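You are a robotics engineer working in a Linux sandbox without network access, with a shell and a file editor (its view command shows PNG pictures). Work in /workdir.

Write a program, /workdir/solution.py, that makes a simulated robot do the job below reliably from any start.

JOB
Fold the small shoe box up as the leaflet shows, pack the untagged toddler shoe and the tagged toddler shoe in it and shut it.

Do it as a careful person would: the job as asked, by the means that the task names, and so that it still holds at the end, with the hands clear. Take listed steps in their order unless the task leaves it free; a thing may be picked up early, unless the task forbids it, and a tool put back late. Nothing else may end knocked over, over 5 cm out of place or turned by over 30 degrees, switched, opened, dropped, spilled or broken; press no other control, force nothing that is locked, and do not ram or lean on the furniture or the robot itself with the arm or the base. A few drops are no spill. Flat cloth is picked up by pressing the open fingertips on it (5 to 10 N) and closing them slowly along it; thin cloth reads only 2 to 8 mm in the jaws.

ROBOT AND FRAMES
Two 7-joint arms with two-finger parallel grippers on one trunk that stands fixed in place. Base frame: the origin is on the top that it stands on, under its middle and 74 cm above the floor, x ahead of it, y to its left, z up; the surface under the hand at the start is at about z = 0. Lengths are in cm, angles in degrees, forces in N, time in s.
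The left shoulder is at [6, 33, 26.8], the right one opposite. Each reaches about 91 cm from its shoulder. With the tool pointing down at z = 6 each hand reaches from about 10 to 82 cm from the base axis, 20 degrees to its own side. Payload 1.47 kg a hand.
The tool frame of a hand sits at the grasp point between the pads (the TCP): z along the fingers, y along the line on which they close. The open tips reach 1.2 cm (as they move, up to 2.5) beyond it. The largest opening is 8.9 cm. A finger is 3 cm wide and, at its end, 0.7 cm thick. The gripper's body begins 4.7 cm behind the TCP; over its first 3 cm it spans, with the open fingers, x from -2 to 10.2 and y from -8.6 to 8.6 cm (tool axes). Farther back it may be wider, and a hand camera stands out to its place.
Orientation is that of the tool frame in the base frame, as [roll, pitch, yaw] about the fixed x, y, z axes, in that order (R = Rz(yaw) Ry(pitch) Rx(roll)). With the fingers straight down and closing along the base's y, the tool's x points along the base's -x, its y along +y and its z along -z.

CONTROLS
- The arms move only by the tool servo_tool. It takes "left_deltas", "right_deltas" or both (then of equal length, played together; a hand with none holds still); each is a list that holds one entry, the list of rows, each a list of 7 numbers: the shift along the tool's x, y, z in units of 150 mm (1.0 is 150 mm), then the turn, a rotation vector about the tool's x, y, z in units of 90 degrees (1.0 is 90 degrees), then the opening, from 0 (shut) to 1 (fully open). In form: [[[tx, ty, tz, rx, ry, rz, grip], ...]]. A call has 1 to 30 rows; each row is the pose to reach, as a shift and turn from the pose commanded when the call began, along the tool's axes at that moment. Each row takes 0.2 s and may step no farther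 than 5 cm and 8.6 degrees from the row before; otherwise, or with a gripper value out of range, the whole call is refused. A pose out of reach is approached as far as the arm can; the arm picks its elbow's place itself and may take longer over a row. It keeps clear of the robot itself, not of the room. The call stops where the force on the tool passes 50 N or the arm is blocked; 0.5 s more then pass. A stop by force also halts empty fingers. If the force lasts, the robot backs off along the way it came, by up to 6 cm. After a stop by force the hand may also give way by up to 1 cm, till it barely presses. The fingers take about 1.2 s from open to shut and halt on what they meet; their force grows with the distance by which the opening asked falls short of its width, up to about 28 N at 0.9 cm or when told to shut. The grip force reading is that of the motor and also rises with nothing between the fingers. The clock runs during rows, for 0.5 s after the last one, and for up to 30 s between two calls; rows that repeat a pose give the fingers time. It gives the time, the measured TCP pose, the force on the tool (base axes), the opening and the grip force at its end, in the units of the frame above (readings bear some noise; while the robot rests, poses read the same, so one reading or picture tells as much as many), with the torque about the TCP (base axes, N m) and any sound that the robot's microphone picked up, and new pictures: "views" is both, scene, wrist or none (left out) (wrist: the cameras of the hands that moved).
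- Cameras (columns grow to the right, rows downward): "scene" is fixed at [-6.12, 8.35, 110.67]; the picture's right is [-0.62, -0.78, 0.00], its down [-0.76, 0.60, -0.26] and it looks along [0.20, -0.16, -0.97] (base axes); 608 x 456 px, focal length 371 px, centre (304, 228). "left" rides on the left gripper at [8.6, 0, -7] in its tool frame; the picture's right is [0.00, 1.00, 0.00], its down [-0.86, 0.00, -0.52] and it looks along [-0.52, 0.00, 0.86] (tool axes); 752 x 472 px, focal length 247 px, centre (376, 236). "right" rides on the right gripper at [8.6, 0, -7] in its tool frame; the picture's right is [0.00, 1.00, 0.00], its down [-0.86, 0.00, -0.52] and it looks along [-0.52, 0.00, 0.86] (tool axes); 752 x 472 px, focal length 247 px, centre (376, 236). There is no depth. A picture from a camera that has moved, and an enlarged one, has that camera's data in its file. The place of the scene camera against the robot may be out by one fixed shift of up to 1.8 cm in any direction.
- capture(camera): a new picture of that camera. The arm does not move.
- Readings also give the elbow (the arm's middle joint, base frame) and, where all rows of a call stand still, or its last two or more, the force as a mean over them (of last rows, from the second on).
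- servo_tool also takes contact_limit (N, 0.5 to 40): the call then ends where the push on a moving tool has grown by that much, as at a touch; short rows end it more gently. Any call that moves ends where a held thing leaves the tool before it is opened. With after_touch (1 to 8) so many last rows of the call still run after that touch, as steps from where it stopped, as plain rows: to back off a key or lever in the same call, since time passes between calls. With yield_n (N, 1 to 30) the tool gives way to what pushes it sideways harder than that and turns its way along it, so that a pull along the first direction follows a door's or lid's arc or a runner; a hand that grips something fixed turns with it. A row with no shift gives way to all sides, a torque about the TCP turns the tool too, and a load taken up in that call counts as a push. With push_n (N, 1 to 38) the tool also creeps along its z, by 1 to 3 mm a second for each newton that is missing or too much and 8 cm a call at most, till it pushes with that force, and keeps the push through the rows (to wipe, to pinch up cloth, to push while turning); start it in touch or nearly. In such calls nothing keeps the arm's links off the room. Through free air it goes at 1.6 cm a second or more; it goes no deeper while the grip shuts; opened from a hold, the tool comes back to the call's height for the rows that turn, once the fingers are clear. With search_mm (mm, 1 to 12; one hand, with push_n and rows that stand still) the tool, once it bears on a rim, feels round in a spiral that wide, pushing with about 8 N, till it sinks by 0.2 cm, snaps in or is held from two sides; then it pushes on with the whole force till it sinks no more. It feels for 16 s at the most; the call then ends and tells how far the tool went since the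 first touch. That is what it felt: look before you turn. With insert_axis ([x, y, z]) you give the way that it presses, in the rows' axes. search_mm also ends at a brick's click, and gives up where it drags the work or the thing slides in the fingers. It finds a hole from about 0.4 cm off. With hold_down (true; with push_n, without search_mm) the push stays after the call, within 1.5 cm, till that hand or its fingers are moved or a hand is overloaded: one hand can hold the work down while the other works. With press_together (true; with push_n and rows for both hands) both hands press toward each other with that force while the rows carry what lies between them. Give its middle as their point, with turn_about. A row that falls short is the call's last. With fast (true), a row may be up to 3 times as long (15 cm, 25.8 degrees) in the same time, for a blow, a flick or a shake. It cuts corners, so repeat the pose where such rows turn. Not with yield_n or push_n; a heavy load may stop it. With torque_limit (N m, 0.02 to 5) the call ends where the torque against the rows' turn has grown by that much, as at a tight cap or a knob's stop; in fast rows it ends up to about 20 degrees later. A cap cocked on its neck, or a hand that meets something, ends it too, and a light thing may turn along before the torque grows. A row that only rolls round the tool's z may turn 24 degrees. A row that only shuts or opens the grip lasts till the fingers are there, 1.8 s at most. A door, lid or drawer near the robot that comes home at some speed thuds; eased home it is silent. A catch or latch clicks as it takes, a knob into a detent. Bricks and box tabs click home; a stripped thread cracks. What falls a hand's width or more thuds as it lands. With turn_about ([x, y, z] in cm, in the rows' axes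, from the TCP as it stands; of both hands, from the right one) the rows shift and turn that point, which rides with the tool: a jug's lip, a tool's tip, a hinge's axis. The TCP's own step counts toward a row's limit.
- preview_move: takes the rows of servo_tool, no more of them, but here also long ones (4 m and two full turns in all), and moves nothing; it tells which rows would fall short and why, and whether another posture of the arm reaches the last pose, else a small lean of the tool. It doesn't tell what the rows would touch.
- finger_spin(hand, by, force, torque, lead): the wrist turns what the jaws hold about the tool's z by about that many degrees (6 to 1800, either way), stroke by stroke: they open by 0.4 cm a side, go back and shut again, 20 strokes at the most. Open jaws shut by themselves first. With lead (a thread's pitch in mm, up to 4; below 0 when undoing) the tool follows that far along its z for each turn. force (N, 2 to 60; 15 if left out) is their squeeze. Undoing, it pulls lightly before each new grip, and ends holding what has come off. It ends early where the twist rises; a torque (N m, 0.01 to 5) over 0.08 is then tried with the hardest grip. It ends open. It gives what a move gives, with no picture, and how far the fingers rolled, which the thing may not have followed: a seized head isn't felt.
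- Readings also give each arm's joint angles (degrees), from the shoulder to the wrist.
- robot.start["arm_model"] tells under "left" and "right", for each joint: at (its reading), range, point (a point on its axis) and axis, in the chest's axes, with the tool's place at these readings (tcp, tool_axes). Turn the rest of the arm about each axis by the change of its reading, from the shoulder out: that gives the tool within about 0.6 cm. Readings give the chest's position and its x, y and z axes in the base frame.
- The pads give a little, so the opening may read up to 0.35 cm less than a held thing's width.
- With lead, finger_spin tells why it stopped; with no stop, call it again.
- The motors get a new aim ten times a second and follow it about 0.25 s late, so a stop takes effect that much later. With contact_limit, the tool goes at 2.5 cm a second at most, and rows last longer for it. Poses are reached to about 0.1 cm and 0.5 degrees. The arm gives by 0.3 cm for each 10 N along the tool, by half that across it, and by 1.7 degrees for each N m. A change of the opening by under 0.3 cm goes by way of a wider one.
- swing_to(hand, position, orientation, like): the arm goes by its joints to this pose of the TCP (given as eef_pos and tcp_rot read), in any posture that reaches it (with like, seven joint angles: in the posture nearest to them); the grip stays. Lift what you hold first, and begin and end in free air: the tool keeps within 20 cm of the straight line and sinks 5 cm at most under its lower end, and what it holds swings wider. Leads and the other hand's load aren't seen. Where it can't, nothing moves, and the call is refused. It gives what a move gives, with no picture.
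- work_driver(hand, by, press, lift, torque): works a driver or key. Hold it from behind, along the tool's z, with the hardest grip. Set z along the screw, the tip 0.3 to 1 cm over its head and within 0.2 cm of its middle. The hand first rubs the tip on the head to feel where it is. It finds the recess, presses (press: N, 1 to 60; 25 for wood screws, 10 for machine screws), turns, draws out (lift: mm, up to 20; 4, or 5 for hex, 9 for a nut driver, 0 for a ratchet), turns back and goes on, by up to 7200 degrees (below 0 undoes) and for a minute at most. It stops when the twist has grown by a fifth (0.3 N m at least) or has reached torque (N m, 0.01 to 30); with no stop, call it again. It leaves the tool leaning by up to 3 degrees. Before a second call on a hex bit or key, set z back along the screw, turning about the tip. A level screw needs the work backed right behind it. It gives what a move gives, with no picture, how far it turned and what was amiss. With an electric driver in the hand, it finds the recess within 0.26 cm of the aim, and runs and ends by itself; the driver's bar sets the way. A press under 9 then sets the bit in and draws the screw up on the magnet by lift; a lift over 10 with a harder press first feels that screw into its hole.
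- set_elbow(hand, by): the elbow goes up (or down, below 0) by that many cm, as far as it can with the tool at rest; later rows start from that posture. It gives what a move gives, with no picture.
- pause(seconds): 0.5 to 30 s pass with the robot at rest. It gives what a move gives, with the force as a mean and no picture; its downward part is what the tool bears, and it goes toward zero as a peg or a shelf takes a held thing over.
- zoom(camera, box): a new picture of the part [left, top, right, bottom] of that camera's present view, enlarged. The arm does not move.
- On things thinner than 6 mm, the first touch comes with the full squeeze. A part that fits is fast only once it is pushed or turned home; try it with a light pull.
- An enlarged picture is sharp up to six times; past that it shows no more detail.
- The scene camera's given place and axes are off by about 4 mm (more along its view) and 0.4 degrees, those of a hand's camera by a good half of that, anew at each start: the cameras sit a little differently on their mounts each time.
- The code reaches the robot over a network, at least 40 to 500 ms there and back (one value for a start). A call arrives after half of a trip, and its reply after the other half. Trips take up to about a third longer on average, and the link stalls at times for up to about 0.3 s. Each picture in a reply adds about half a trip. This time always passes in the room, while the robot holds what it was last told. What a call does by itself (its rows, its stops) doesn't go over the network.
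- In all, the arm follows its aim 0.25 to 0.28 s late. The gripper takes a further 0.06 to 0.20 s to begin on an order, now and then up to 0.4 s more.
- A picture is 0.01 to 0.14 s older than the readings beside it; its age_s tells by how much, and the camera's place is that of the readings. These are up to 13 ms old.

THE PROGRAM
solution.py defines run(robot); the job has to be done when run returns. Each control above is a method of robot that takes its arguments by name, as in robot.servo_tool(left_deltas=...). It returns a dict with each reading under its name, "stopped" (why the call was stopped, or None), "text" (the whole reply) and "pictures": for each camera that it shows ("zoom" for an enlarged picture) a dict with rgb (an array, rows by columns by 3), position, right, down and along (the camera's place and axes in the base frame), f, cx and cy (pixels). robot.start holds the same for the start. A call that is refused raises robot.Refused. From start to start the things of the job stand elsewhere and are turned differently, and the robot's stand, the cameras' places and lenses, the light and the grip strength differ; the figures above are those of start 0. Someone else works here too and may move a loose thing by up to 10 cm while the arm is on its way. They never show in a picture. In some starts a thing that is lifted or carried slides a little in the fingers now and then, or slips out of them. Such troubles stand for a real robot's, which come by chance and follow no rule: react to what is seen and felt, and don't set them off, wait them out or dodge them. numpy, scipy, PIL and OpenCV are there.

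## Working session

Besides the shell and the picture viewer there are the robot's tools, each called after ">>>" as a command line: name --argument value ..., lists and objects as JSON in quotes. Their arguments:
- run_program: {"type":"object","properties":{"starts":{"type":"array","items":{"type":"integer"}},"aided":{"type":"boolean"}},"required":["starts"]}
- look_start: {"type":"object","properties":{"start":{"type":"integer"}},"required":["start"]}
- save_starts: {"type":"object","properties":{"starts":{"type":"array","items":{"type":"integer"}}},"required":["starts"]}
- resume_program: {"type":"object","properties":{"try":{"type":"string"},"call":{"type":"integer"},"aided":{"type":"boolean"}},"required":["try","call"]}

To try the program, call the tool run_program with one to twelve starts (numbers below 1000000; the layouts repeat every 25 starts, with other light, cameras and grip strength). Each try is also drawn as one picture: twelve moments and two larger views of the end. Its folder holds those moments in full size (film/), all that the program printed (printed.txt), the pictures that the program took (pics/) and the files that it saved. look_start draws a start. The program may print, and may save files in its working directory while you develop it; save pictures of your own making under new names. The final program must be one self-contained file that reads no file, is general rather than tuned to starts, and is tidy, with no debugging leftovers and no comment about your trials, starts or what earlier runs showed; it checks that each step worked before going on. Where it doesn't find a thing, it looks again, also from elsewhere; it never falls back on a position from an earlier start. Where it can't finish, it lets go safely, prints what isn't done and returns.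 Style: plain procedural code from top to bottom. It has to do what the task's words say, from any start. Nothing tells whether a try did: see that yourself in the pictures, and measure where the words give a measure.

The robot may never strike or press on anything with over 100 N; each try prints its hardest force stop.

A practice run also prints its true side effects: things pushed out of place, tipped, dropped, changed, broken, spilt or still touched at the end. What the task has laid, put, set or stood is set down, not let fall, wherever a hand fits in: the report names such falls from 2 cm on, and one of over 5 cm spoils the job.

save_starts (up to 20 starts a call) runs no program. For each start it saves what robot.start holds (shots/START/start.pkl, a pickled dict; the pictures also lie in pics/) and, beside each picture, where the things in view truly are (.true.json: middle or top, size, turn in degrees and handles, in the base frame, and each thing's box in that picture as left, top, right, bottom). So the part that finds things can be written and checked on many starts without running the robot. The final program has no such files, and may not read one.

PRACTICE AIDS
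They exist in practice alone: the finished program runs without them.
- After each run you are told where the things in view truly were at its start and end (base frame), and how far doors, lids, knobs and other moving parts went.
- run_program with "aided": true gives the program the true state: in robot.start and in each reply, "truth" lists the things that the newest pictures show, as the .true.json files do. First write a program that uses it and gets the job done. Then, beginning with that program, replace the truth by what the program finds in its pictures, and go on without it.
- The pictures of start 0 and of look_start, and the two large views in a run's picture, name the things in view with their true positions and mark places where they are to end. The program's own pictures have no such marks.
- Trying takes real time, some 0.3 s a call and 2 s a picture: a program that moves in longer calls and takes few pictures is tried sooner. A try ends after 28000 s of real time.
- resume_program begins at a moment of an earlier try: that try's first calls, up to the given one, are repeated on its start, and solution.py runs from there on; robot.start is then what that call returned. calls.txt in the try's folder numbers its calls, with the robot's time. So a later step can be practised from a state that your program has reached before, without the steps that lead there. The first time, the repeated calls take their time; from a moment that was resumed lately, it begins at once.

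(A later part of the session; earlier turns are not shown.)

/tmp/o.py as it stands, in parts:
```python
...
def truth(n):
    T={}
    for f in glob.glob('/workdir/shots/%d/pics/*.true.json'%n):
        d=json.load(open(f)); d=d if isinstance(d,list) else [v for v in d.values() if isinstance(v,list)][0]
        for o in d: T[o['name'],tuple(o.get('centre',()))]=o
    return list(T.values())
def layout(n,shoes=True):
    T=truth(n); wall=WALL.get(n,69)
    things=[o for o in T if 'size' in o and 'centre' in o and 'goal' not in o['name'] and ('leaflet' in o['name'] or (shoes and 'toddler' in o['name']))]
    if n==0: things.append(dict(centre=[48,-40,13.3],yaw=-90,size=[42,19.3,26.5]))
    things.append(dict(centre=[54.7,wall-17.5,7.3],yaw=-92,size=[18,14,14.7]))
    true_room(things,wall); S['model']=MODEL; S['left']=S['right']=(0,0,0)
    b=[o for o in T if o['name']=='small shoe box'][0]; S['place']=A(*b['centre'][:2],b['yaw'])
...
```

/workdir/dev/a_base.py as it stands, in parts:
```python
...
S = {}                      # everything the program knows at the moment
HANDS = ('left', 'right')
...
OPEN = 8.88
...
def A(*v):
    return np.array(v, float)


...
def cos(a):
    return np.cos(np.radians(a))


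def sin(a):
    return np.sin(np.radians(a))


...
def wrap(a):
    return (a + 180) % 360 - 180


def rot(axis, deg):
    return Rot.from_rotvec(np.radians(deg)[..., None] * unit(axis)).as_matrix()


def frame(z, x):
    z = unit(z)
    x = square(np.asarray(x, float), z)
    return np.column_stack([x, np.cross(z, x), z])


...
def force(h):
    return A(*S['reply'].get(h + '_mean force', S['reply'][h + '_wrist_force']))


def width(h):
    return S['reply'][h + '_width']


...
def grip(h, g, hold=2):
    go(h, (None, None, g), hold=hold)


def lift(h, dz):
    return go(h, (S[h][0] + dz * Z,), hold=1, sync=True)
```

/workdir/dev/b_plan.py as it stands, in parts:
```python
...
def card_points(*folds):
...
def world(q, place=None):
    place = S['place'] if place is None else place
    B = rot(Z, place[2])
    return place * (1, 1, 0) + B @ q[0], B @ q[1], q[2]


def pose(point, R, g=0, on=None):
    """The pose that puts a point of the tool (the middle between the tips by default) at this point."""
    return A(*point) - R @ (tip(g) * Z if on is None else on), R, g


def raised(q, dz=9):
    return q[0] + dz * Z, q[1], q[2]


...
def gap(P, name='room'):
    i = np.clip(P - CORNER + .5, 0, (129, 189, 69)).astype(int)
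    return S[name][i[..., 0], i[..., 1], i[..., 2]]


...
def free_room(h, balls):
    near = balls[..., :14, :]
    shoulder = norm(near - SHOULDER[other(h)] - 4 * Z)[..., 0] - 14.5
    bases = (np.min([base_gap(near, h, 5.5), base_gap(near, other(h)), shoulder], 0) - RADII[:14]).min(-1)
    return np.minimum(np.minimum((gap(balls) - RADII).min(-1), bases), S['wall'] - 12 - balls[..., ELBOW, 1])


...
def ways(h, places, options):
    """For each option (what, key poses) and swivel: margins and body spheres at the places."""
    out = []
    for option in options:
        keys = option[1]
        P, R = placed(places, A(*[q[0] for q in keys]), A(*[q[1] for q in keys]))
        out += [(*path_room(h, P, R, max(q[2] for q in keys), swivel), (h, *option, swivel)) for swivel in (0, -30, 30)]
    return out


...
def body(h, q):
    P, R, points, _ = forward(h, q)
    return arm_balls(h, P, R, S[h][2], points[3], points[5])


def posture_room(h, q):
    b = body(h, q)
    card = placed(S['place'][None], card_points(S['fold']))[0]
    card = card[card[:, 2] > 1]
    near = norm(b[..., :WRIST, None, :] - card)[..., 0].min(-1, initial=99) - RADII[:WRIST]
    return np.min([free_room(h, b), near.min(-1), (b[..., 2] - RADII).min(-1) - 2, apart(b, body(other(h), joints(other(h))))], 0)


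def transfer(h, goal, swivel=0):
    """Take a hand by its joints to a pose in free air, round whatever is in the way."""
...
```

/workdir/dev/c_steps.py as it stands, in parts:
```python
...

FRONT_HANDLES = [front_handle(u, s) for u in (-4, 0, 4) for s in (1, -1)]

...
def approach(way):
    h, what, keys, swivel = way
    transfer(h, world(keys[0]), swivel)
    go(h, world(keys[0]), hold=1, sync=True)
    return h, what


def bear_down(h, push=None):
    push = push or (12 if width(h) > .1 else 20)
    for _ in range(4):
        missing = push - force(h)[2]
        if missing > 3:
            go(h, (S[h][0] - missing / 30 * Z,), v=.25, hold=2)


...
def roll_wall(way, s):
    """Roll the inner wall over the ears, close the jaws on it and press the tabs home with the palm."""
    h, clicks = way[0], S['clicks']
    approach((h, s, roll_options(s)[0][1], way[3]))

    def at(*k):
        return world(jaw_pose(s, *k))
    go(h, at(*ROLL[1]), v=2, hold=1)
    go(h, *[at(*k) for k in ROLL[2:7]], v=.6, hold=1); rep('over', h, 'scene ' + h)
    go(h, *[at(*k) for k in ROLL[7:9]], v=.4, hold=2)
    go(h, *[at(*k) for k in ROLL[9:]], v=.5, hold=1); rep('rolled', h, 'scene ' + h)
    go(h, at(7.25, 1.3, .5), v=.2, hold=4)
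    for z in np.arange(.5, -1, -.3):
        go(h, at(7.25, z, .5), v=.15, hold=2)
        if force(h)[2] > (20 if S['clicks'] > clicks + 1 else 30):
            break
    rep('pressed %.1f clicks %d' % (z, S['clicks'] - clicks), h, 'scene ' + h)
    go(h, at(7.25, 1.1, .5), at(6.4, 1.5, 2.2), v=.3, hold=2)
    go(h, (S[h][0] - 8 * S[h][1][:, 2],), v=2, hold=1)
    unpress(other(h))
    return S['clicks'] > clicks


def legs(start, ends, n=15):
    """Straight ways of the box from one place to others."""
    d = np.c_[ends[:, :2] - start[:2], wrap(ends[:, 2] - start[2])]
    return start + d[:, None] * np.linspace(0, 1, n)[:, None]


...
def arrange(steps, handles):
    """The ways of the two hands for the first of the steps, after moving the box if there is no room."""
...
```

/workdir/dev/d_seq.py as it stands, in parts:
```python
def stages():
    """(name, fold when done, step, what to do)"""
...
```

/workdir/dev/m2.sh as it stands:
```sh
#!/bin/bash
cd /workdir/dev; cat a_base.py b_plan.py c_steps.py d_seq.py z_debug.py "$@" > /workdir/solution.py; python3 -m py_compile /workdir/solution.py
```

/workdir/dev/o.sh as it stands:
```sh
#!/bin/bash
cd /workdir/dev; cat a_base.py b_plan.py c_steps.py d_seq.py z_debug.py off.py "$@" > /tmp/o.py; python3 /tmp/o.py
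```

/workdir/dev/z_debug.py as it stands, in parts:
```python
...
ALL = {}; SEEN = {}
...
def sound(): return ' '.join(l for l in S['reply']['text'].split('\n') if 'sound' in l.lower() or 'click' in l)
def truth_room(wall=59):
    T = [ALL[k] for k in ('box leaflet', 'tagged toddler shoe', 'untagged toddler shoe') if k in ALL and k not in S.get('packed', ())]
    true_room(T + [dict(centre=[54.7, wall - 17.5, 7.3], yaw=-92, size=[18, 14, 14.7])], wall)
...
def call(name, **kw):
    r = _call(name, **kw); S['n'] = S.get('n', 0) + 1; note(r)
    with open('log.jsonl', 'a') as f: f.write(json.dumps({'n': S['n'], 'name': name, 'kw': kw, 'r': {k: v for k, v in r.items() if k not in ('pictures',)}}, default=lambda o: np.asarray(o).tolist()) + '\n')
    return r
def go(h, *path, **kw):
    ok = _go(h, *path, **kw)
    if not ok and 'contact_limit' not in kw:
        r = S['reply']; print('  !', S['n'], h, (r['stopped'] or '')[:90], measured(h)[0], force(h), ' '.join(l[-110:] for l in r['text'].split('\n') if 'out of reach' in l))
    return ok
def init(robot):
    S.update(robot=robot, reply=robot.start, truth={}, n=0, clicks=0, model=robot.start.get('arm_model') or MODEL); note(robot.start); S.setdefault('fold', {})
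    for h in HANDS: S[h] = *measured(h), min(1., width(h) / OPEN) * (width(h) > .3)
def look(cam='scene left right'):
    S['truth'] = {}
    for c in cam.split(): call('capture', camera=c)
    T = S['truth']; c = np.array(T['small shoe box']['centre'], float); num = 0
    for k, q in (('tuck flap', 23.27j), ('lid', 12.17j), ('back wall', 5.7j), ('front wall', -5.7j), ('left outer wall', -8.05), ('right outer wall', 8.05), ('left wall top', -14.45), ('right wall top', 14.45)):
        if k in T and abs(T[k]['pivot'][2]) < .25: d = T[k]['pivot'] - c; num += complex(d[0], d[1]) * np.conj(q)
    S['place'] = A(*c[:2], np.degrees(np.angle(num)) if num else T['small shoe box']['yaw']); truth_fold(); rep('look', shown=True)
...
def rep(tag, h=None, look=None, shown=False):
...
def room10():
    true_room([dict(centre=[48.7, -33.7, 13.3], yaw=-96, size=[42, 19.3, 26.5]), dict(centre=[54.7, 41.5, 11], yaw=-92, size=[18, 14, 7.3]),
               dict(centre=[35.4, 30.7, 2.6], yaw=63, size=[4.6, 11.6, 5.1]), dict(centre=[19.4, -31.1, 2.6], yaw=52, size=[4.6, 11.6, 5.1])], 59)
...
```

View /workdir/m.png

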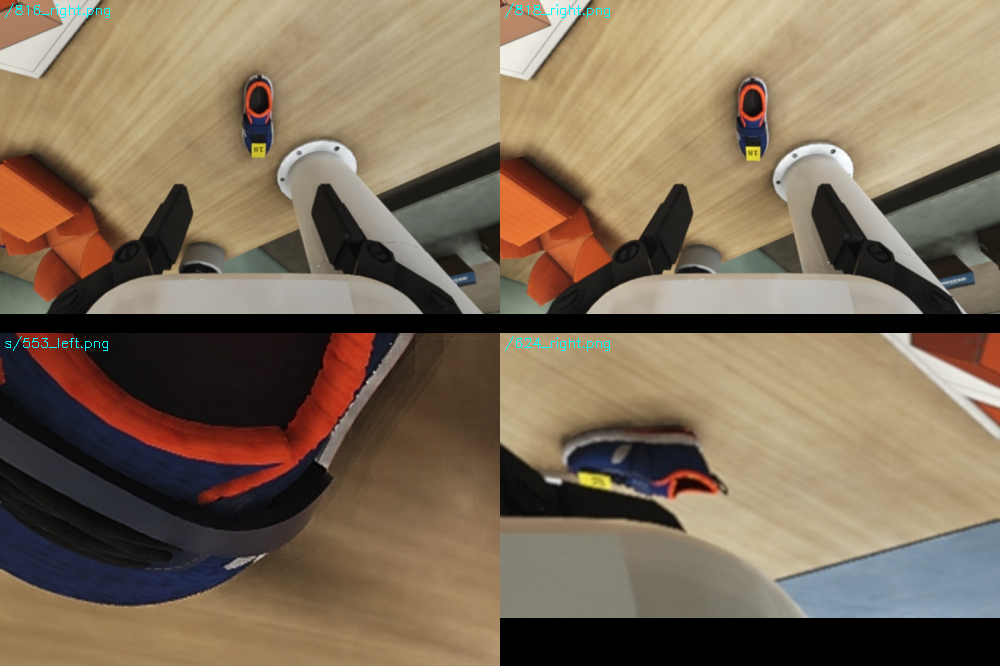

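```bash
cd /workdir/dev
python3 - <<'EOF'
s=open('b_plan.py').read()
s=s.replace("""    out = []
    for option in options:
        keys = option[1]""","""    out = []
    for option in options[h] if isinstance(options, dict) else options:
        keys = option[1]""")
s=s.replace("""    b = body(h, q)
    card =""","""    b = body(h, q)
    load = 99
    if S['load'] == h:
        load = np.minimum(gap(b[..., 0, :]) - 8, b[..., 0, 2] - 8)
    card =""").replace("    return np.min([free_room(h, b), near.min(-1),","    return np.min([np.minimum(load, free_room(h, b)), near.min(-1) - 5 * (S['load'] == h),")
open('b_plan.py','w').write(s)
s=open('z_debug.py').read()
s=s.replace("clicks=0,","clicks=0, load=None,")
open('z_debug.py','w').write(s)
s=open('c_steps.py').read()
s=s.replace('''FRONT_HANDLES = [''','''def shoe_grips():
    """Jaws across the heel half of a shoe, in a frame whose first axis runs from its toe to its heel."""
    return [pose((2.5, 0, 3.1), frame((-sin(lean), 0, -cos(lean)), x), .38) for lean in (0, 18, -18, 33, -35) for x in (X, -X)]


def packing_pose(q, heel, v, z, roll):
    """The hand that holds a shoe by the grip q over the floor of the box, rolled away from the lid."""
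    B = rot(X, roll) @ rot(Z, 90 - 90 * heel)
    return A(0, v, .2 + z + 2 * sin(roll)) + B @ q[0], B @ q[1], 0


def packing_options(q, first):
    path = ((-8, 16, 8), (-3, 8, 10), (-1, 2.5, 12), (3, .8, 15), (3.1, 0, 15)) if first else ((-8, 16, 8), (-3, 8, 10), (-2.4, 5, 7), (-2.4, .8, 4), (-2.4, 0, 3))
    return [((q, keys), [(*k[:2], .5) for k in keys[::2]]) for heel in (1, -1) for keys in [[packing_pose(q, heel, *k) for k in path]]]


def lid_pose(R, a, r=8.8, clear=0):
    """The shut fingertips on the outside of the lid, which stands at a from the table behind the box."""
    n = A(0, sin(a), -cos(a))
    half = abs(R[1, 0]) * 1.5 + abs(R[1, 1]) * .7
    return pose(A(0, 6.1 + half * min(1, (180 - a) / 20), 6.55) + r * A(0, cos(a), sin(a)) + n * (.1 + clear), R)


def lid_options():
    return [(R, [raised(lid_pose(R, 50, clear=2), 9), *[lid_pose(R, a) for a in (50, 100, 180)]]) for R in [frame(-Z, x) for x in (X, -X, Y)]]


FRONT_HANDLES = [''')
s=s.replace('''def legs(''','''def shut_lid(how):
    h, R = approach(how['work'])
    go(h, world(lid_pose(R, 50, clear=2)), world(lid_pose(R, 50)), v=2, hold=1)
    for part in (range(55, 121, 5), range(125, 146, 5), (150, 155), (160, 165), (170, 175), (180,), (182,)):
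        go(h, *[world(lid_pose(R, a)) for a in part], v=.6, hold=2); rep('lid %d ' % part[-1] + sound(), h, 'scene ' + h)
        if force(h)[2] > 12:
            break
    bear_down(h, 10); rep('pressed ' + sound(), h, 'scene ' + h)
    go(h, (S[h][0] + 5 * Z,), v=.5)
    lift(h, 7)


def legs(''')
open('c_steps.py','w').write(s)
EOF
cat > e29.py <<'EOF'
def val(name):
    F=S['fold']
    if name[0]=='inner': return F.get(name,0)+F.get(('top',name[1]),0)+99*(F.get(('outer',name[1]),0)>20)
    if name[0]=='top': return min(F.get((k,name[1]),0) for k in ('outer','top','inner'))
    return F.get(name,0)
def work(todo):
    for i,(name,least,step,do) in enumerate(todo):
        for attempt in range(2):
            if val(name)>=least: break
            print('>',name,S['n'])
            do(arrange([t[2]() for t in todo[i:i+3]],FRONT_HANDLES)); look()
def pack(name,first):
    o=ALL[name]; at=A(*o['centre'][:2],o['yaw']-90); S['packed']=(*S.get('packed',()),name); truth_room()
    picks={h:[(m[0],w) for m,_,w in ways(h,at[None],[(q,[raised((*q[:2],.8),12),(*q[:2],.8)]) for q in shoe_grips()])] for h in HANDS}
    top=max(m for h in HANDS for m,_ in picks[h]); print('pick margin',top)
    good={h:{id(w[1]):w for m,w in sorted(picks[h],key=lambda t:t[0]) if m>min(1,top-.3)} for h in HANDS}
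    how=arrange([(card_points(S['fold']),{h:[o for w in good[h].values() for o in packing_options(w[1],first)] for h in HANDS},[])],FRONT_HANDLES)
    h,(q,path),_,swivel=how['work']; _,_,keys,sw=good[h][id(q)]; print(h,q[1][:,2],q[1][:,0])
    transfer(h,world(keys[0],at),sw); go(h,world(keys[0],at),hold=1,sync=True); f0=force(h)
    go(h,world(keys[1],at),v=2,hold=1); go(h,world((*q[:2],.42),at),v=.2); grip(h,0,3); print('held',width(h))
    S['load']=h; lift(h,18); grip(h,0,5); print('weight',force(h)-f0,width(h)); call('capture',camera=h)
    transfer(h,world(path[0]),swivel)
    for k in path[1:]:
        go(h,world(k),v=1,hold=2,loaded=True); rep('in',h)
    rep('set',h,'scene '+h); grip(h,(width(h)+.9)/OPEN,3); S['load']=None; rep('open',h,'scene '+h)
    go(h,(S[h][0]-4*S[h][1][:,2],),v=1); go(h,world((*path[1][:2],None)),world((*path[0][:2],None)),v=2,hold=1,sync=True); look()
    o=ALL[name]; print(rot(Z,S['place'][2]).T@(A(*o['centre'])-S['place']*(1,1,0)),wrap(o['yaw']-S['place'][2]),o['tilt'])
def run(robot):
    init(robot); room10(); F=S['fold']; look()
    work(stages())
    pack('untagged toddler shoe',True); pack('tagged toddler shoe',False)
    shut_lid(arrange([(card_points(F),lid_options(),[])],FRONT_HANDLES)); look(); call('pause',seconds=10); look()
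EOF
sed -i "s/; rep('over', h, 'scene ' + h)//; s/; rep('rolled', h, 'scene ' + h)//" c_steps.py
cat > t6.py <<'EOF'
for n in range(13):
    layout(n,False); out=[]
    for o in truth(n):
        if 'toddler' in o['name'] and 'goal' not in o['name'] and 'yaw' in o:
            at=A(*o['centre'][:2],o['yaw']-90)
            out.append('%s'%at+' '.join('%s %.1f(%d)'%(h[0],max(M),sum(m>.5 for m in M)) for h in HANDS for M in [[m[0] for m,_,w in ways(h,at[None],[(q,[raised((*q[:2],.8),12),(*q[:2],.8)]) for q in shoe_grips()])]]))
    print(n,*sorted(set(out)))
EOF
./o.sh t6.py; ./m2.sh e29.py
```

```text
0 [ 21.3 -38.2  52. ]l 1.2(1) r 1.7(5) [ 7.9 19.  52. ]l -6.2(0) r -2.3(0)
1 [  25.   -42.8 -116. ]l 0.6(2) r 3.0(18) [24.7 33.3 48. ]l 3.0(8) r -2.4(0)
2 [  17.    42.8 -172. ]l 3.0(4) r -9.4(0) [ 25.3 -12.8 -45. ]l 3.0(13) r 3.0(24)
3 [18.9 -9.1 81. ]l 3.0(15) r 3.0(14) [28.9 31.4 -9. ]l 3.0(15) r -0.2(0)
4 [ 19.  -21.1 -87. ]l -0.7(0) r 3.0(5) [25.7 32.3 31. ]l 3.0(9) r -1.4(0)
5 [  15.8   46.5 -214. ]l 2.2(6) r -5.3(0) [  21.3  -10.4 -148. ]l 3.0(9) r 3.0(10)
6 [ 16.3 -16.3 -58. ]l 0.1(0) r 2.3(7) [ 9.7 52.7 62. ]l 3.0(8) r -15.0(0)
7 [  18.9  -24.9 -197. ]l -0.5(0) r 3.0(5) [ 20.6  39.8 -24. ]l 3.0(10) r -2.8(0)
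8 [  18.3   14.1 -252. ]l 2.2(3) r 3.0(4) [  21.2  -37.6 -157. ]l -1.3(0) r -0.3(0)
9 [  28.1  -21.2 -243. ]l 3.0(11) r 3.0(23) [26.2 28.   2. ]l 3.0(11) r 2.5(2)
10 [ 19.4 -31.1 -38. ]l -4.3(0) r 0.4(0) [ 35.4  30.7 -27. ]l 3.0(15) r -1.4(0)
11 [  20.4  -16.4 -182. ]l 2.9(6) r 3.0(5) [17.1 48.4 45. ]l 3.0(10) r -11.3(0)
12 [  17.5   17.1 -166. ]l 2.2(3) r 1.4(4) [ 21.6 -37.   38. ]l 3.0(4) r 3.0(10)
```

```bash
cd /workdir; wc -l dev/*.py | tail -60
```

```text
   140 dev/a_base.py
   280 dev/b_plan.py
   372 dev/c_steps.py
    40 dev/d_seq.py
    22 dev/diag.py
    17 dev/e1.py
    13 dev/e10.py
    20 dev/e11.py
    17 dev/e12.py
     9 dev/e13.py
    17 dev/e14.py
     6 dev/e15.py
    18 dev/e16.py
    19 dev/e17.py
    27 dev/e18.py
    26 dev/e19.py
    27 dev/e2.py
    23 dev/e20.py
    12 dev/e21.py
    13 dev/e22.py
    13 dev/e23.py
    16 dev/e24.py
     3 dev/e25.py
    14 dev/e26.py
    17 dev/e27.py
    18 dev/e28.py
    32 dev/e29.py
    25 dev/e3.py
    19 dev/e4.py
    26 dev/e5.py
    28 dev/e6.py
    21 dev/e7.py
    15 dev/e8.py
    22 dev/e9.py
    93 dev/exe.py
     9 dev/lay.py
   169 dev/lib.py
   161 dev/lib2.py
    38 dev/off.py
   136 dev/plan.py
    19 dev/t1.py
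     3 dev/t2.py
    36 dev/t3.py
    19 dev/t4.py
     5 dev/t5.py
     7 dev/t6.py
    61 dev/z_debug.py
  2143 total
```

```bash
cd /workdir/dev; cat a_base.py b_plan.py
```

```text
import re

import cv2
import numpy as np
from scipy.spatial.transform import Rotation as Rot

S = {}                      # everything the program knows at the moment
HANDS = ('left', 'right')
TIP = 2.43                  # shut fingertips beyond the TCP
OPEN = 8.88


class Stuck(Exception):
    """The job cannot be carried on."""


# ---------------------------------------------------------------- geometry

def A(*v):
    return np.array(v, float)


X, Y, Z = np.eye(3)


def cos(a):
    return np.cos(np.radians(a))


def sin(a):
    return np.sin(np.radians(a))


def norm(v):
    return np.linalg.norm(v, axis=-1, keepdims=True)


def dot(a, b):
    return (a * b).sum(-1, keepdims=True)


def unit(v):
    return np.asarray(v, float) / (norm(v) + 1e-9)


def square(v, z):
    return unit(v - dot(v, z) * z)


def wrap(a):
    return (a + 180) % 360 - 180


def rot(axis, deg):
    return Rot.from_rotvec(np.radians(deg)[..., None] * unit(axis)).as_matrix()


def frame(z, x):
    z = unit(z)
    x = square(np.asarray(x, float), z)
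    return np.column_stack([x, np.cross(z, x), z])


def turn(Ra, Rb):
    return Rot.from_matrix(Ra.T @ Rb).as_rotvec()


def tip(g):
    """How far the fingertips reach beyond the TCP at the opening g."""
    return -3.2 + np.sqrt(5.7 ** 2 - (g * OPEN / 2 - .85) ** 2)


# ---------------------------------------------------------------- robot calls

def other(h):
    return HANDS[h == 'left']


def measured(h):
    r = S['reply']
    return A(*r[h + '_eef_pos']), Rot.from_euler('xyz', r[h + '_tcp_rot'], degrees=True).as_matrix()


def joints(h):
    return A(*S['reply'][h + '_joint angles'])


def force(h):
    return A(*S['reply'].get(h + '_mean force', S['reply'][h + '_wrist_force']))


def width(h):
    return S['reply'][h + '_width']


def call(name, **kw):
    r = getattr(S['robot'], name)(**kw)
    if 'left_eef_pos' in r:
        S['reply'] = r
        S['clicks'] += r.get('heard', '').count('click')
    return r


def go(h, *path, v=4., w=8., hold=0, sync=False, loaded=False, **kw):
    """Lead a hand through poses (position, axes, opening; None keeps a value), v cm and w degrees
    a row. True if it arrived."""
    rows, a = [], S[h]
    for goal in path:
        b = [old if new is None else new for old, new in zip(a, (*goal, None, None))]
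        d = turn(a[1], b[1])
        n = int(max(np.linalg.norm(b[0] - a[0]) / v, np.degrees(np.linalg.norm(d)) / w)) + 1
        rows += [(a[0] + (b[0] - a[0]) * t, a[1] @ Rot.from_rotvec(d * t).as_matrix(), a[2] + (b[2] - a[2]) * t)
                 for t in np.arange(1, n + 1) / n]
        a = b
    rows += rows[-1:] * hold
    while rows:
        p0, R0, _ = S[h]
        deltas = [[*(R0.T @ (p - p0) / 15).tolist(), *(turn(R0, R) / (np.pi / 2)).tolist(), float(np.clip(g, 0, 1))]
                  for p, R, g in rows[:30]]
        r = call('servo_tool', views='none', **{h + '_deltas': [deltas]}, **kw)
        why = r['stopped'] or ''
        if 'held thing left' in why and not loaded:
            rows = rows[max(int(re.search(r'row (\d+)', why)[1]) - 2, 0):]
            S[h] = *measured(h), rows[0][2]
            continue
        S[h], rows = rows[:30][-1], rows[30:]
        short = bool(why) or 'as far as the arm can' in r['text']
        if short or 'push_n' in kw or (sync and not rows):
            S[h] = *measured(h), S[h][2]
        if short:
            return False
    return True


def grip(h, g, hold=2):
    go(h, (None, None, g), hold=hold)


def lift(h, dz):
    return go(h, (S[h][0] + dz * Z,), hold=1, sync=True)


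# ---------------------------------------------------------------- the blank
# Box frame: u across the base, v toward the lid, z up. A place is (x, y, yaw) of that frame.

def mirrored(*half):
    return A(*half, *[(-u, v) for u, v in half[::-1]])


# name: (parent, point on the crease, outward direction, outline when flat)
PANELS = {
    'base': (None, (0, 0), (1, 0), mirrored((8.05, -5.7), (8.05, 5.7))),
    'front': ('base', (0, -5.7), (0, -1), mirrored((7.85, -12), (7.85, -5.7))),
    'back': ('base', (0, 5.7), (0, 1), mirrored((7.85, 5.7), (7.85, 12.17))),
    'lid': ('back', (0, 12.17), (0, 1), mirrored((7.25, 12.17), (7.25, 23.27))),
    'tuck': ('lid', (0, 23.27), (0, 1), mirrored((7, 23.27), (7, 27.6), (5.2, 29.4))),
}
for s in (1, -1):
    EAR = A((7.85, 5.9), (13.2, 5.9), (13.2, 10.4), (10.8, 11.8), (7.85, 11.95))
    PANELS['front ear', s] = 'front', (7.8 * s, 0), (s, 0), EAR * (s, -1)
    PANELS['back ear', s] = 'back', (7.8 * s, 0), (s, 0), EAR * (s, 1)
    PANELS['wing', s] = 'lid', (7.25 * s, 0), (s, 0), A((7.25, 12.5), (10.8, 14.2), (12.95, 17.2), (12.95, 21.1), (7.25, 22.9)) * (s, 1)
    for name, parent, u0, u1, v in (('outer', 'base', 8.05, 14.45, 5.82), ('top', ('outer', s), 14.45, 14.92, 5.82), ('inner', ('top', s), 14.92, 21.3, 5.45)):
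        PANELS[name, s] = parent, (u0 * s, 0), (s, 0), A((u0, -v), (u1, -v), (u1, v), (u0, v)) * (s, 1)


def panels(fold):
    """The corners of each panel in the box frame, with the creases at the angles in fold."""
    moved, out = {None: (np.eye(3), .09 * Z)}, {}
    for name, (parent, point, way, outline) in PANELS.items():
        R, t = moved[parent]
        Q, point = rot(A(way[1], -way[0], 0), fold.get(name, 0)), A(*point, 0)
        R, t = moved[name] = R @ Q, t + R @ (point - Q @ point)
        out[name] = outline @ R[:, :2].T + t
    return out


def card_points(*folds):
    pts = []
    for fold in folds:
        for corners in panels(fold).values():
            for a, b in zip(corners, np.roll(corners, 1, 0)):
                pts += [*np.linspace(a, b, int(np.linalg.norm(a - b) / 3) + 2), (a + b) / 4 + corners.mean(0) / 2]
    pts = A(*pts)
    return pts[np.unique(np.round(pts / 1.5), axis=0, return_index=True)[1]]


def placed(places, p, R=None):
    """Box-frame points p (and axes R) at each of the places."""
    B = rot(Z, places[:, 2])
    P = places[:, None] * (1, 1, 0) + p @ np.swapaxes(B, 1, 2)
    return P if R is None else (P, B[:, None] @ R)


def world(q, place=None):
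    place = S['place'] if place is None else place
    B = rot(Z, place[2])
    return place * (1, 1, 0) + B @ q[0], B @ q[1], q[2]


def pose(point, R, g=0, on=None):
    """The pose that puts a point of the tool (the middle between the tips by default) at this point."""
    return A(*point) - R @ (tip(g) * Z if on is None else on), R, g


def raised(q, dz=9):
    return q[0] + dz * Z, q[1], q[2]


# ---------------------------------------------------------------- room for the arms

SHOULDER = {'left': A(6, 33, 26.8), 'right': A(6, -33, 26.8)}
# Spheres (x, y, z, radius in the tool frame) round the fingers, gripper, camera and wrist
BALLS = A((0, 0, .5, 1.8), (0, 3.2, -3.6, 2), (0, -3.2, -3.6, 2), (.4, 2.3, -7.5, 3.3), (.4, -2.3, -7.5, 3.3),
          (0, 1.3, -12.5, 4), (0, -1.3, -12.5, 4), (-4.3, 0, -10.2, 2.3), (9.2, 0, -8.3, 2.4), (5.8, 0, -11, 1.3),
          (0, 0, -18.5, 4.2), (0, 0, -24.7, 4.8))
RADII = np.r_[BALLS[:, 3], 5.5, 6, 6, 6.5, 8, 6.5]      # then four on the forearm, the elbow and the upper arm
WRIST, ELBOW = 12, 16
CORNER = A(-40, -90, 0)
GRID = np.stack(np.meshgrid(np.arange(130), np.arange(190), indexing='ij'), -1) + CORNER[:2]
PLACES = np.stack(np.meshgrid(np.arange(12, 47, 2.), np.arange(-20, 45, 2.), np.arange(-180, 180, 10.)), -1).reshape(-1, 3)


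def distances(mask):
    outside, inside = (cv2.distanceTransform(m.astype(np.uint8), cv2.DIST_L2, 5) for m in (~mask, mask))
    return outside - inside - .5 + mask


def disc(x, y, r):
    return norm(GRID - (x, y))[..., 0] - r


def field(things):
    """Distance to the nearest of the things (footprint distances, height) on a 1 cm grid."""
    out = np.full((130, 190, 70), 99, np.float32)
    for d, top in things:
        d, up = d[..., None], np.arange(70) - top
        out = np.minimum(out, np.where(up > 0, np.hypot(np.maximum(d, 0), up), d), dtype=np.float32)
    return out


def set_room(things):
    S['loose'] = field(things)
    S['room'] = np.minimum(S['loose'], field([(disc(0, 0, 3), 200), (disc(0, 0, 5.5), 10), (disc(6, 0, 4), 9)]))


def gap(P, name='room'):
    i = np.clip(P - CORNER + .5, 0, (129, 189, 69)).astype(int)
    return S[name][i[..., 0], i[..., 1], i[..., 2]]


def base_gap(P, h, r=6.8, top=30):
    return np.hypot(norm(P[..., :2] - SHOULDER[h][:2])[..., 0], np.maximum(P[..., 2] - top, 0)) - r


def card_room(places, pts):
    """Flat card slides under the robot's feet; raised card has to keep off them."""
    high = placed(places, pts[pts[:, 2] > .6])
    return np.minimum(gap(placed(places, pts), 'loose').min(1), np.min([gap(high), *[base_gap(high, h) for h in HANDS]], 0).min(1, initial=99))


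def arm_balls(h, P, R, g, elbow, wrist):
    b = BALLS[:, :3].copy()
    b[:3] += g * A((0, 0, -1), (0, 3.6, -2.2), (0, -3.6, -2.2))
    links = [wrist + (elbow - wrist) * t for t in (0, .25, .5, .75, 1)] + [(elbow + SHOULDER[h]) / 2]
    return np.concatenate([P[..., None, :] + b @ np.swapaxes(R, -1, -2), np.stack(links, -2)], -2)


def free_room(h, balls):
    near = balls[..., :14, :]
    shoulder = norm(near - SHOULDER[other(h)] - 4 * Z)[..., 0] - 14.5
    bases = (np.min([base_gap(near, h, 5.5), base_gap(near, other(h)), shoulder], 0) - RADII[:14]).min(-1)
    return np.minimum(np.minimum((gap(balls) - RADII).min(-1), bases), S['wall'] - 12 - balls[..., ELBOW, 1])


def apart(a, b):
    d = norm(a[..., 1:, None, :] - b[..., None, 1:, :])[..., 0] - RADII[1:, None] - RADII[1:]
    return d.min((-1, -2))


def reach(h, P, R, g, swivel):
    """Margin, wrist roll and body spheres of an arm at tool poses, its elbow swung out by swivel."""
    z = R[..., 2]
    flange = P - 24.68 * z - SHOULDER[h]
    m = square(flange * (1, 1, 0), z)
    for _ in range(4):
        wrist = flange - 7.6 * m
        D, a = norm(wrist), unit(wrist)
        n = square(Z, a)
        n = n * cos(swivel) + np.cross(a, n) * sin(swivel)
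        upper = np.arccos(np.clip((D * D - 346.5) / (59.54 * D), -1, 1))
        fore = np.arccos(np.clip((D * D + 346.5) / (70.22 * D), -1, 1)) + .2225
        f = a * np.cos(fore) - n * np.sin(fore)
        f = f - dot(f, z) * z
        m = square(f * np.sign(dot(f, m)) + .15 * m, z)
    balls = arm_balls(h, P, R, g, SHOULDER[h] + 29.77 * (a * np.cos(upper) + n * np.sin(upper)), SHOULDER[h] + wrist)
    roll = np.arctan2(dot(m, R[..., 1]), dot(m, R[..., 0]))[..., 0]
    return np.minimum(np.minimum(D - 14.5, 63 - D)[..., 0], free_room(h, balls)), roll, balls


def path_room(h, P, R, g, swivel):
    """The same over paths (the last axis but the coordinates), on which the wrist cannot flip."""
    m, roll, balls = reach(h, P, R, g, swivel)
    roll = np.degrees(np.abs(np.unwrap(roll))).max(-1)
    return np.minimum(np.minimum(m.min(-1), (170 - roll) / 5), 3) - abs(swivel) / 40, balls


def ways(h, places, options):
    """For each option (what, key poses) and swivel: margins and body spheres at the places."""
    out = []
    for option in options[h] if isinstance(options, dict) else options:
        keys = option[1]
        P, R = placed(places, A(*[q[0] for q in keys]), A(*[q[1] for q in keys]))
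        out += [(*path_room(h, P, R, max(q[2] for q in keys), swivel), (h, *option, swivel)) for swivel in (0, -30, 30)]
    return out


def judge(step, places):
    """The best margin of a step (card, options of the working hand, of the holding hand) at each
    place, and the ways of the two hands that give it."""
    card, work, aid = step
    limit = card_room(places, card) + 1.5
    best, how = np.full(len(places), -99.), np.empty(len(places), object)
    ok = np.flatnonzero(limit > 0)
    for h in HANDS:
        helpers = ways(other(h), places[ok], aid)
        for m, balls, way in ways(h, places[ok], work):
            for m2, balls2, way2 in helpers or [(m, None, None)]:
                both = np.minimum(np.minimum(m, m2), limit[ok])
                k = np.flatnonzero(both > np.maximum(best[ok], -2))
                both = both[k]
                if aid:
                    both = np.minimum(both, apart(balls[k], balls2[k, -1:]).min(1))
                up = both > best[ok[k]]
                best[ok[k[up]]] = both[up]
                how[ok[k[up]]] = dict(work=way, aid=way2)
    return best, how


# ---------------------------------------------------------------- moving the arms through the room

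def forward(h, q):
    """Tool pose, and points on and directions of the joint axes, at joint angles q."""
    m = S['model'][h]
    R, t, points, axes = np.broadcast_to(np.eye(3), (*q.shape[:-1], 3, 3)), 26.8 * Z, [], []
    for k in range(7):
        p, Q = A(*m['point'][k]), rot(m['axis'][k], q[..., k] - m['at'][k])
        points.append(R @ p + t)
        axes.append(R @ A(*m['axis'][k]))
        t, R = t + (R @ (p - Q @ p)[..., None])[..., 0], R @ Q
    return R @ A(*m['tcp']) + t, R @ A(*m['tool_axes']).T, A(*points), A(*axes)


def posture(h, p, R, swivel):
    balls = reach(h, p, R, 0, swivel)[2]
    wrist = balls[WRIST] - SHOULDER[h]
    low, high = A(*S['model'][h]['range']).T
    found = []
    for roll in (-110, 110):
        q = A(-np.sign(SHOULDER[h][1]) * np.degrees(np.arctan2(wrist[1], wrist[0])), 0, 0, 120, 0, 60, roll)
        for weight in [1] * 25 + [1e-3] * 10:
            P, Q, points, axes = forward(h, q)
            e = np.r_[(p - P) / 30, Rot.from_matrix(R @ Q.T).as_rotvec(), weight * (balls[ELBOW] - points[3]) / 30]
            J = np.vstack([np.cross(axes, P - points).T / 30, axes.T,
                           weight * np.cross(axes, points[3] - points).T / 30 * (np.arange(7) < 3)])
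            d = np.linalg.solve(J.T @ J + 1e-3 * np.eye(7), J.T @ e)
            q = np.clip(q + np.degrees(d) * min(1, .4 / (np.abs(d).max() + 1e-9)), low + 1, high - 1)
        found.append((np.linalg.norm(e[:6]) * 100 + (abs(q[2]) + abs(q[4])) / 90, tuple(q)))
    return A(*min(found)[1])


def body(h, q):
    P, R, points, _ = forward(h, q)
    return arm_balls(h, P, R, S[h][2], points[3], points[5])


def posture_room(h, q):
    b = body(h, q)
    load = 99
    if S['load'] == h:
        load = np.minimum(gap(b[..., 0, :]) - 8, b[..., 0, 2] - 8)
    card = placed(S['place'][None], card_points(S['fold']))[0]
    card = card[card[:, 2] > 1]
    near = norm(b[..., :WRIST, None, :] - card)[..., 0].min(-1, initial=99) - RADII[:WRIST]
    return np.min([np.minimum(load, free_room(h, b)), near.min(-1) - 5 * (S['load'] == h), (b[..., 2] - RADII).min(-1) - 2, apart(b, body(other(h), joints(other(h))))], 0)


def transfer(h, goal, swivel=0):
    """Take a hand by its joints to a pose in free air, round whatever is in the way."""
    if abs(goal[2] - S[h][2]) > .01:
        grip(h, goal[2], 0)
    q0, q1 = joints(h), posture(h, goal[0], goal[1], swivel)
    low, high = A(*S['model'][h]['range']).T
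    enough = min(2.5, *posture_room(h, A(q0, q1))) - .3
    random = np.random.default_rng(0)
    best = -99, None
    for spread in (0, 10, 20, 20, 30, 30, 40, 40):
        via = np.linspace(q0, q1, 4) + random.normal(0, spread, (40 if spread else 1, 4, 7)) * A(0, 1, 1, 0)[:, None]
        via[:, 1:3] = np.clip(via[:, 1:3], np.maximum(low + 3, (-180, -70, -180, 30, -100, 0, -180)), high - 8)
        t = np.linspace(0, 1, 9)[:, None]
        q = via[:, :3, None] * (1 - t) + via[:, 1:, None] * t
        room = np.minimum(posture_room(h, q.reshape(-1, 7)).reshape(len(via), -1).min(1), enough)
        k = np.argmax(room - 1e-4 * np.abs(np.diff(via, axis=1)).sum((1, 2)))
        if room[k] > best[0]:
            best = room[k], via[k, 1:] if spread or np.abs(q1 - q0).max() > 90 else [q1]
        if room[k] >= enough:
            break
    if best[0] < min(enough, 0) - 1:
        raise Stuck('no free way for the %s arm' % h)
    for q in best[1]:
        p, R = forward(h, q)[:2]
        try:
            stopped = call('swing_to', hand=h, position=p.tolist(), like=q.tolist(),
                           orientation=Rot.from_matrix(R).as_euler('xyz', degrees=True).tolist())['stopped']
        except S['robot'].Refused as e:
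            print('refused', h, joints(h), q, e)
            stopped = not go(h, *zip(*forward(h, np.linspace(joints(h), q, 8))[:2]), v=3, hold=1)
        S[h] = *measured(h), goal[2]
        if stopped:
            raise Stuck('the %s arm met something' % h)
```

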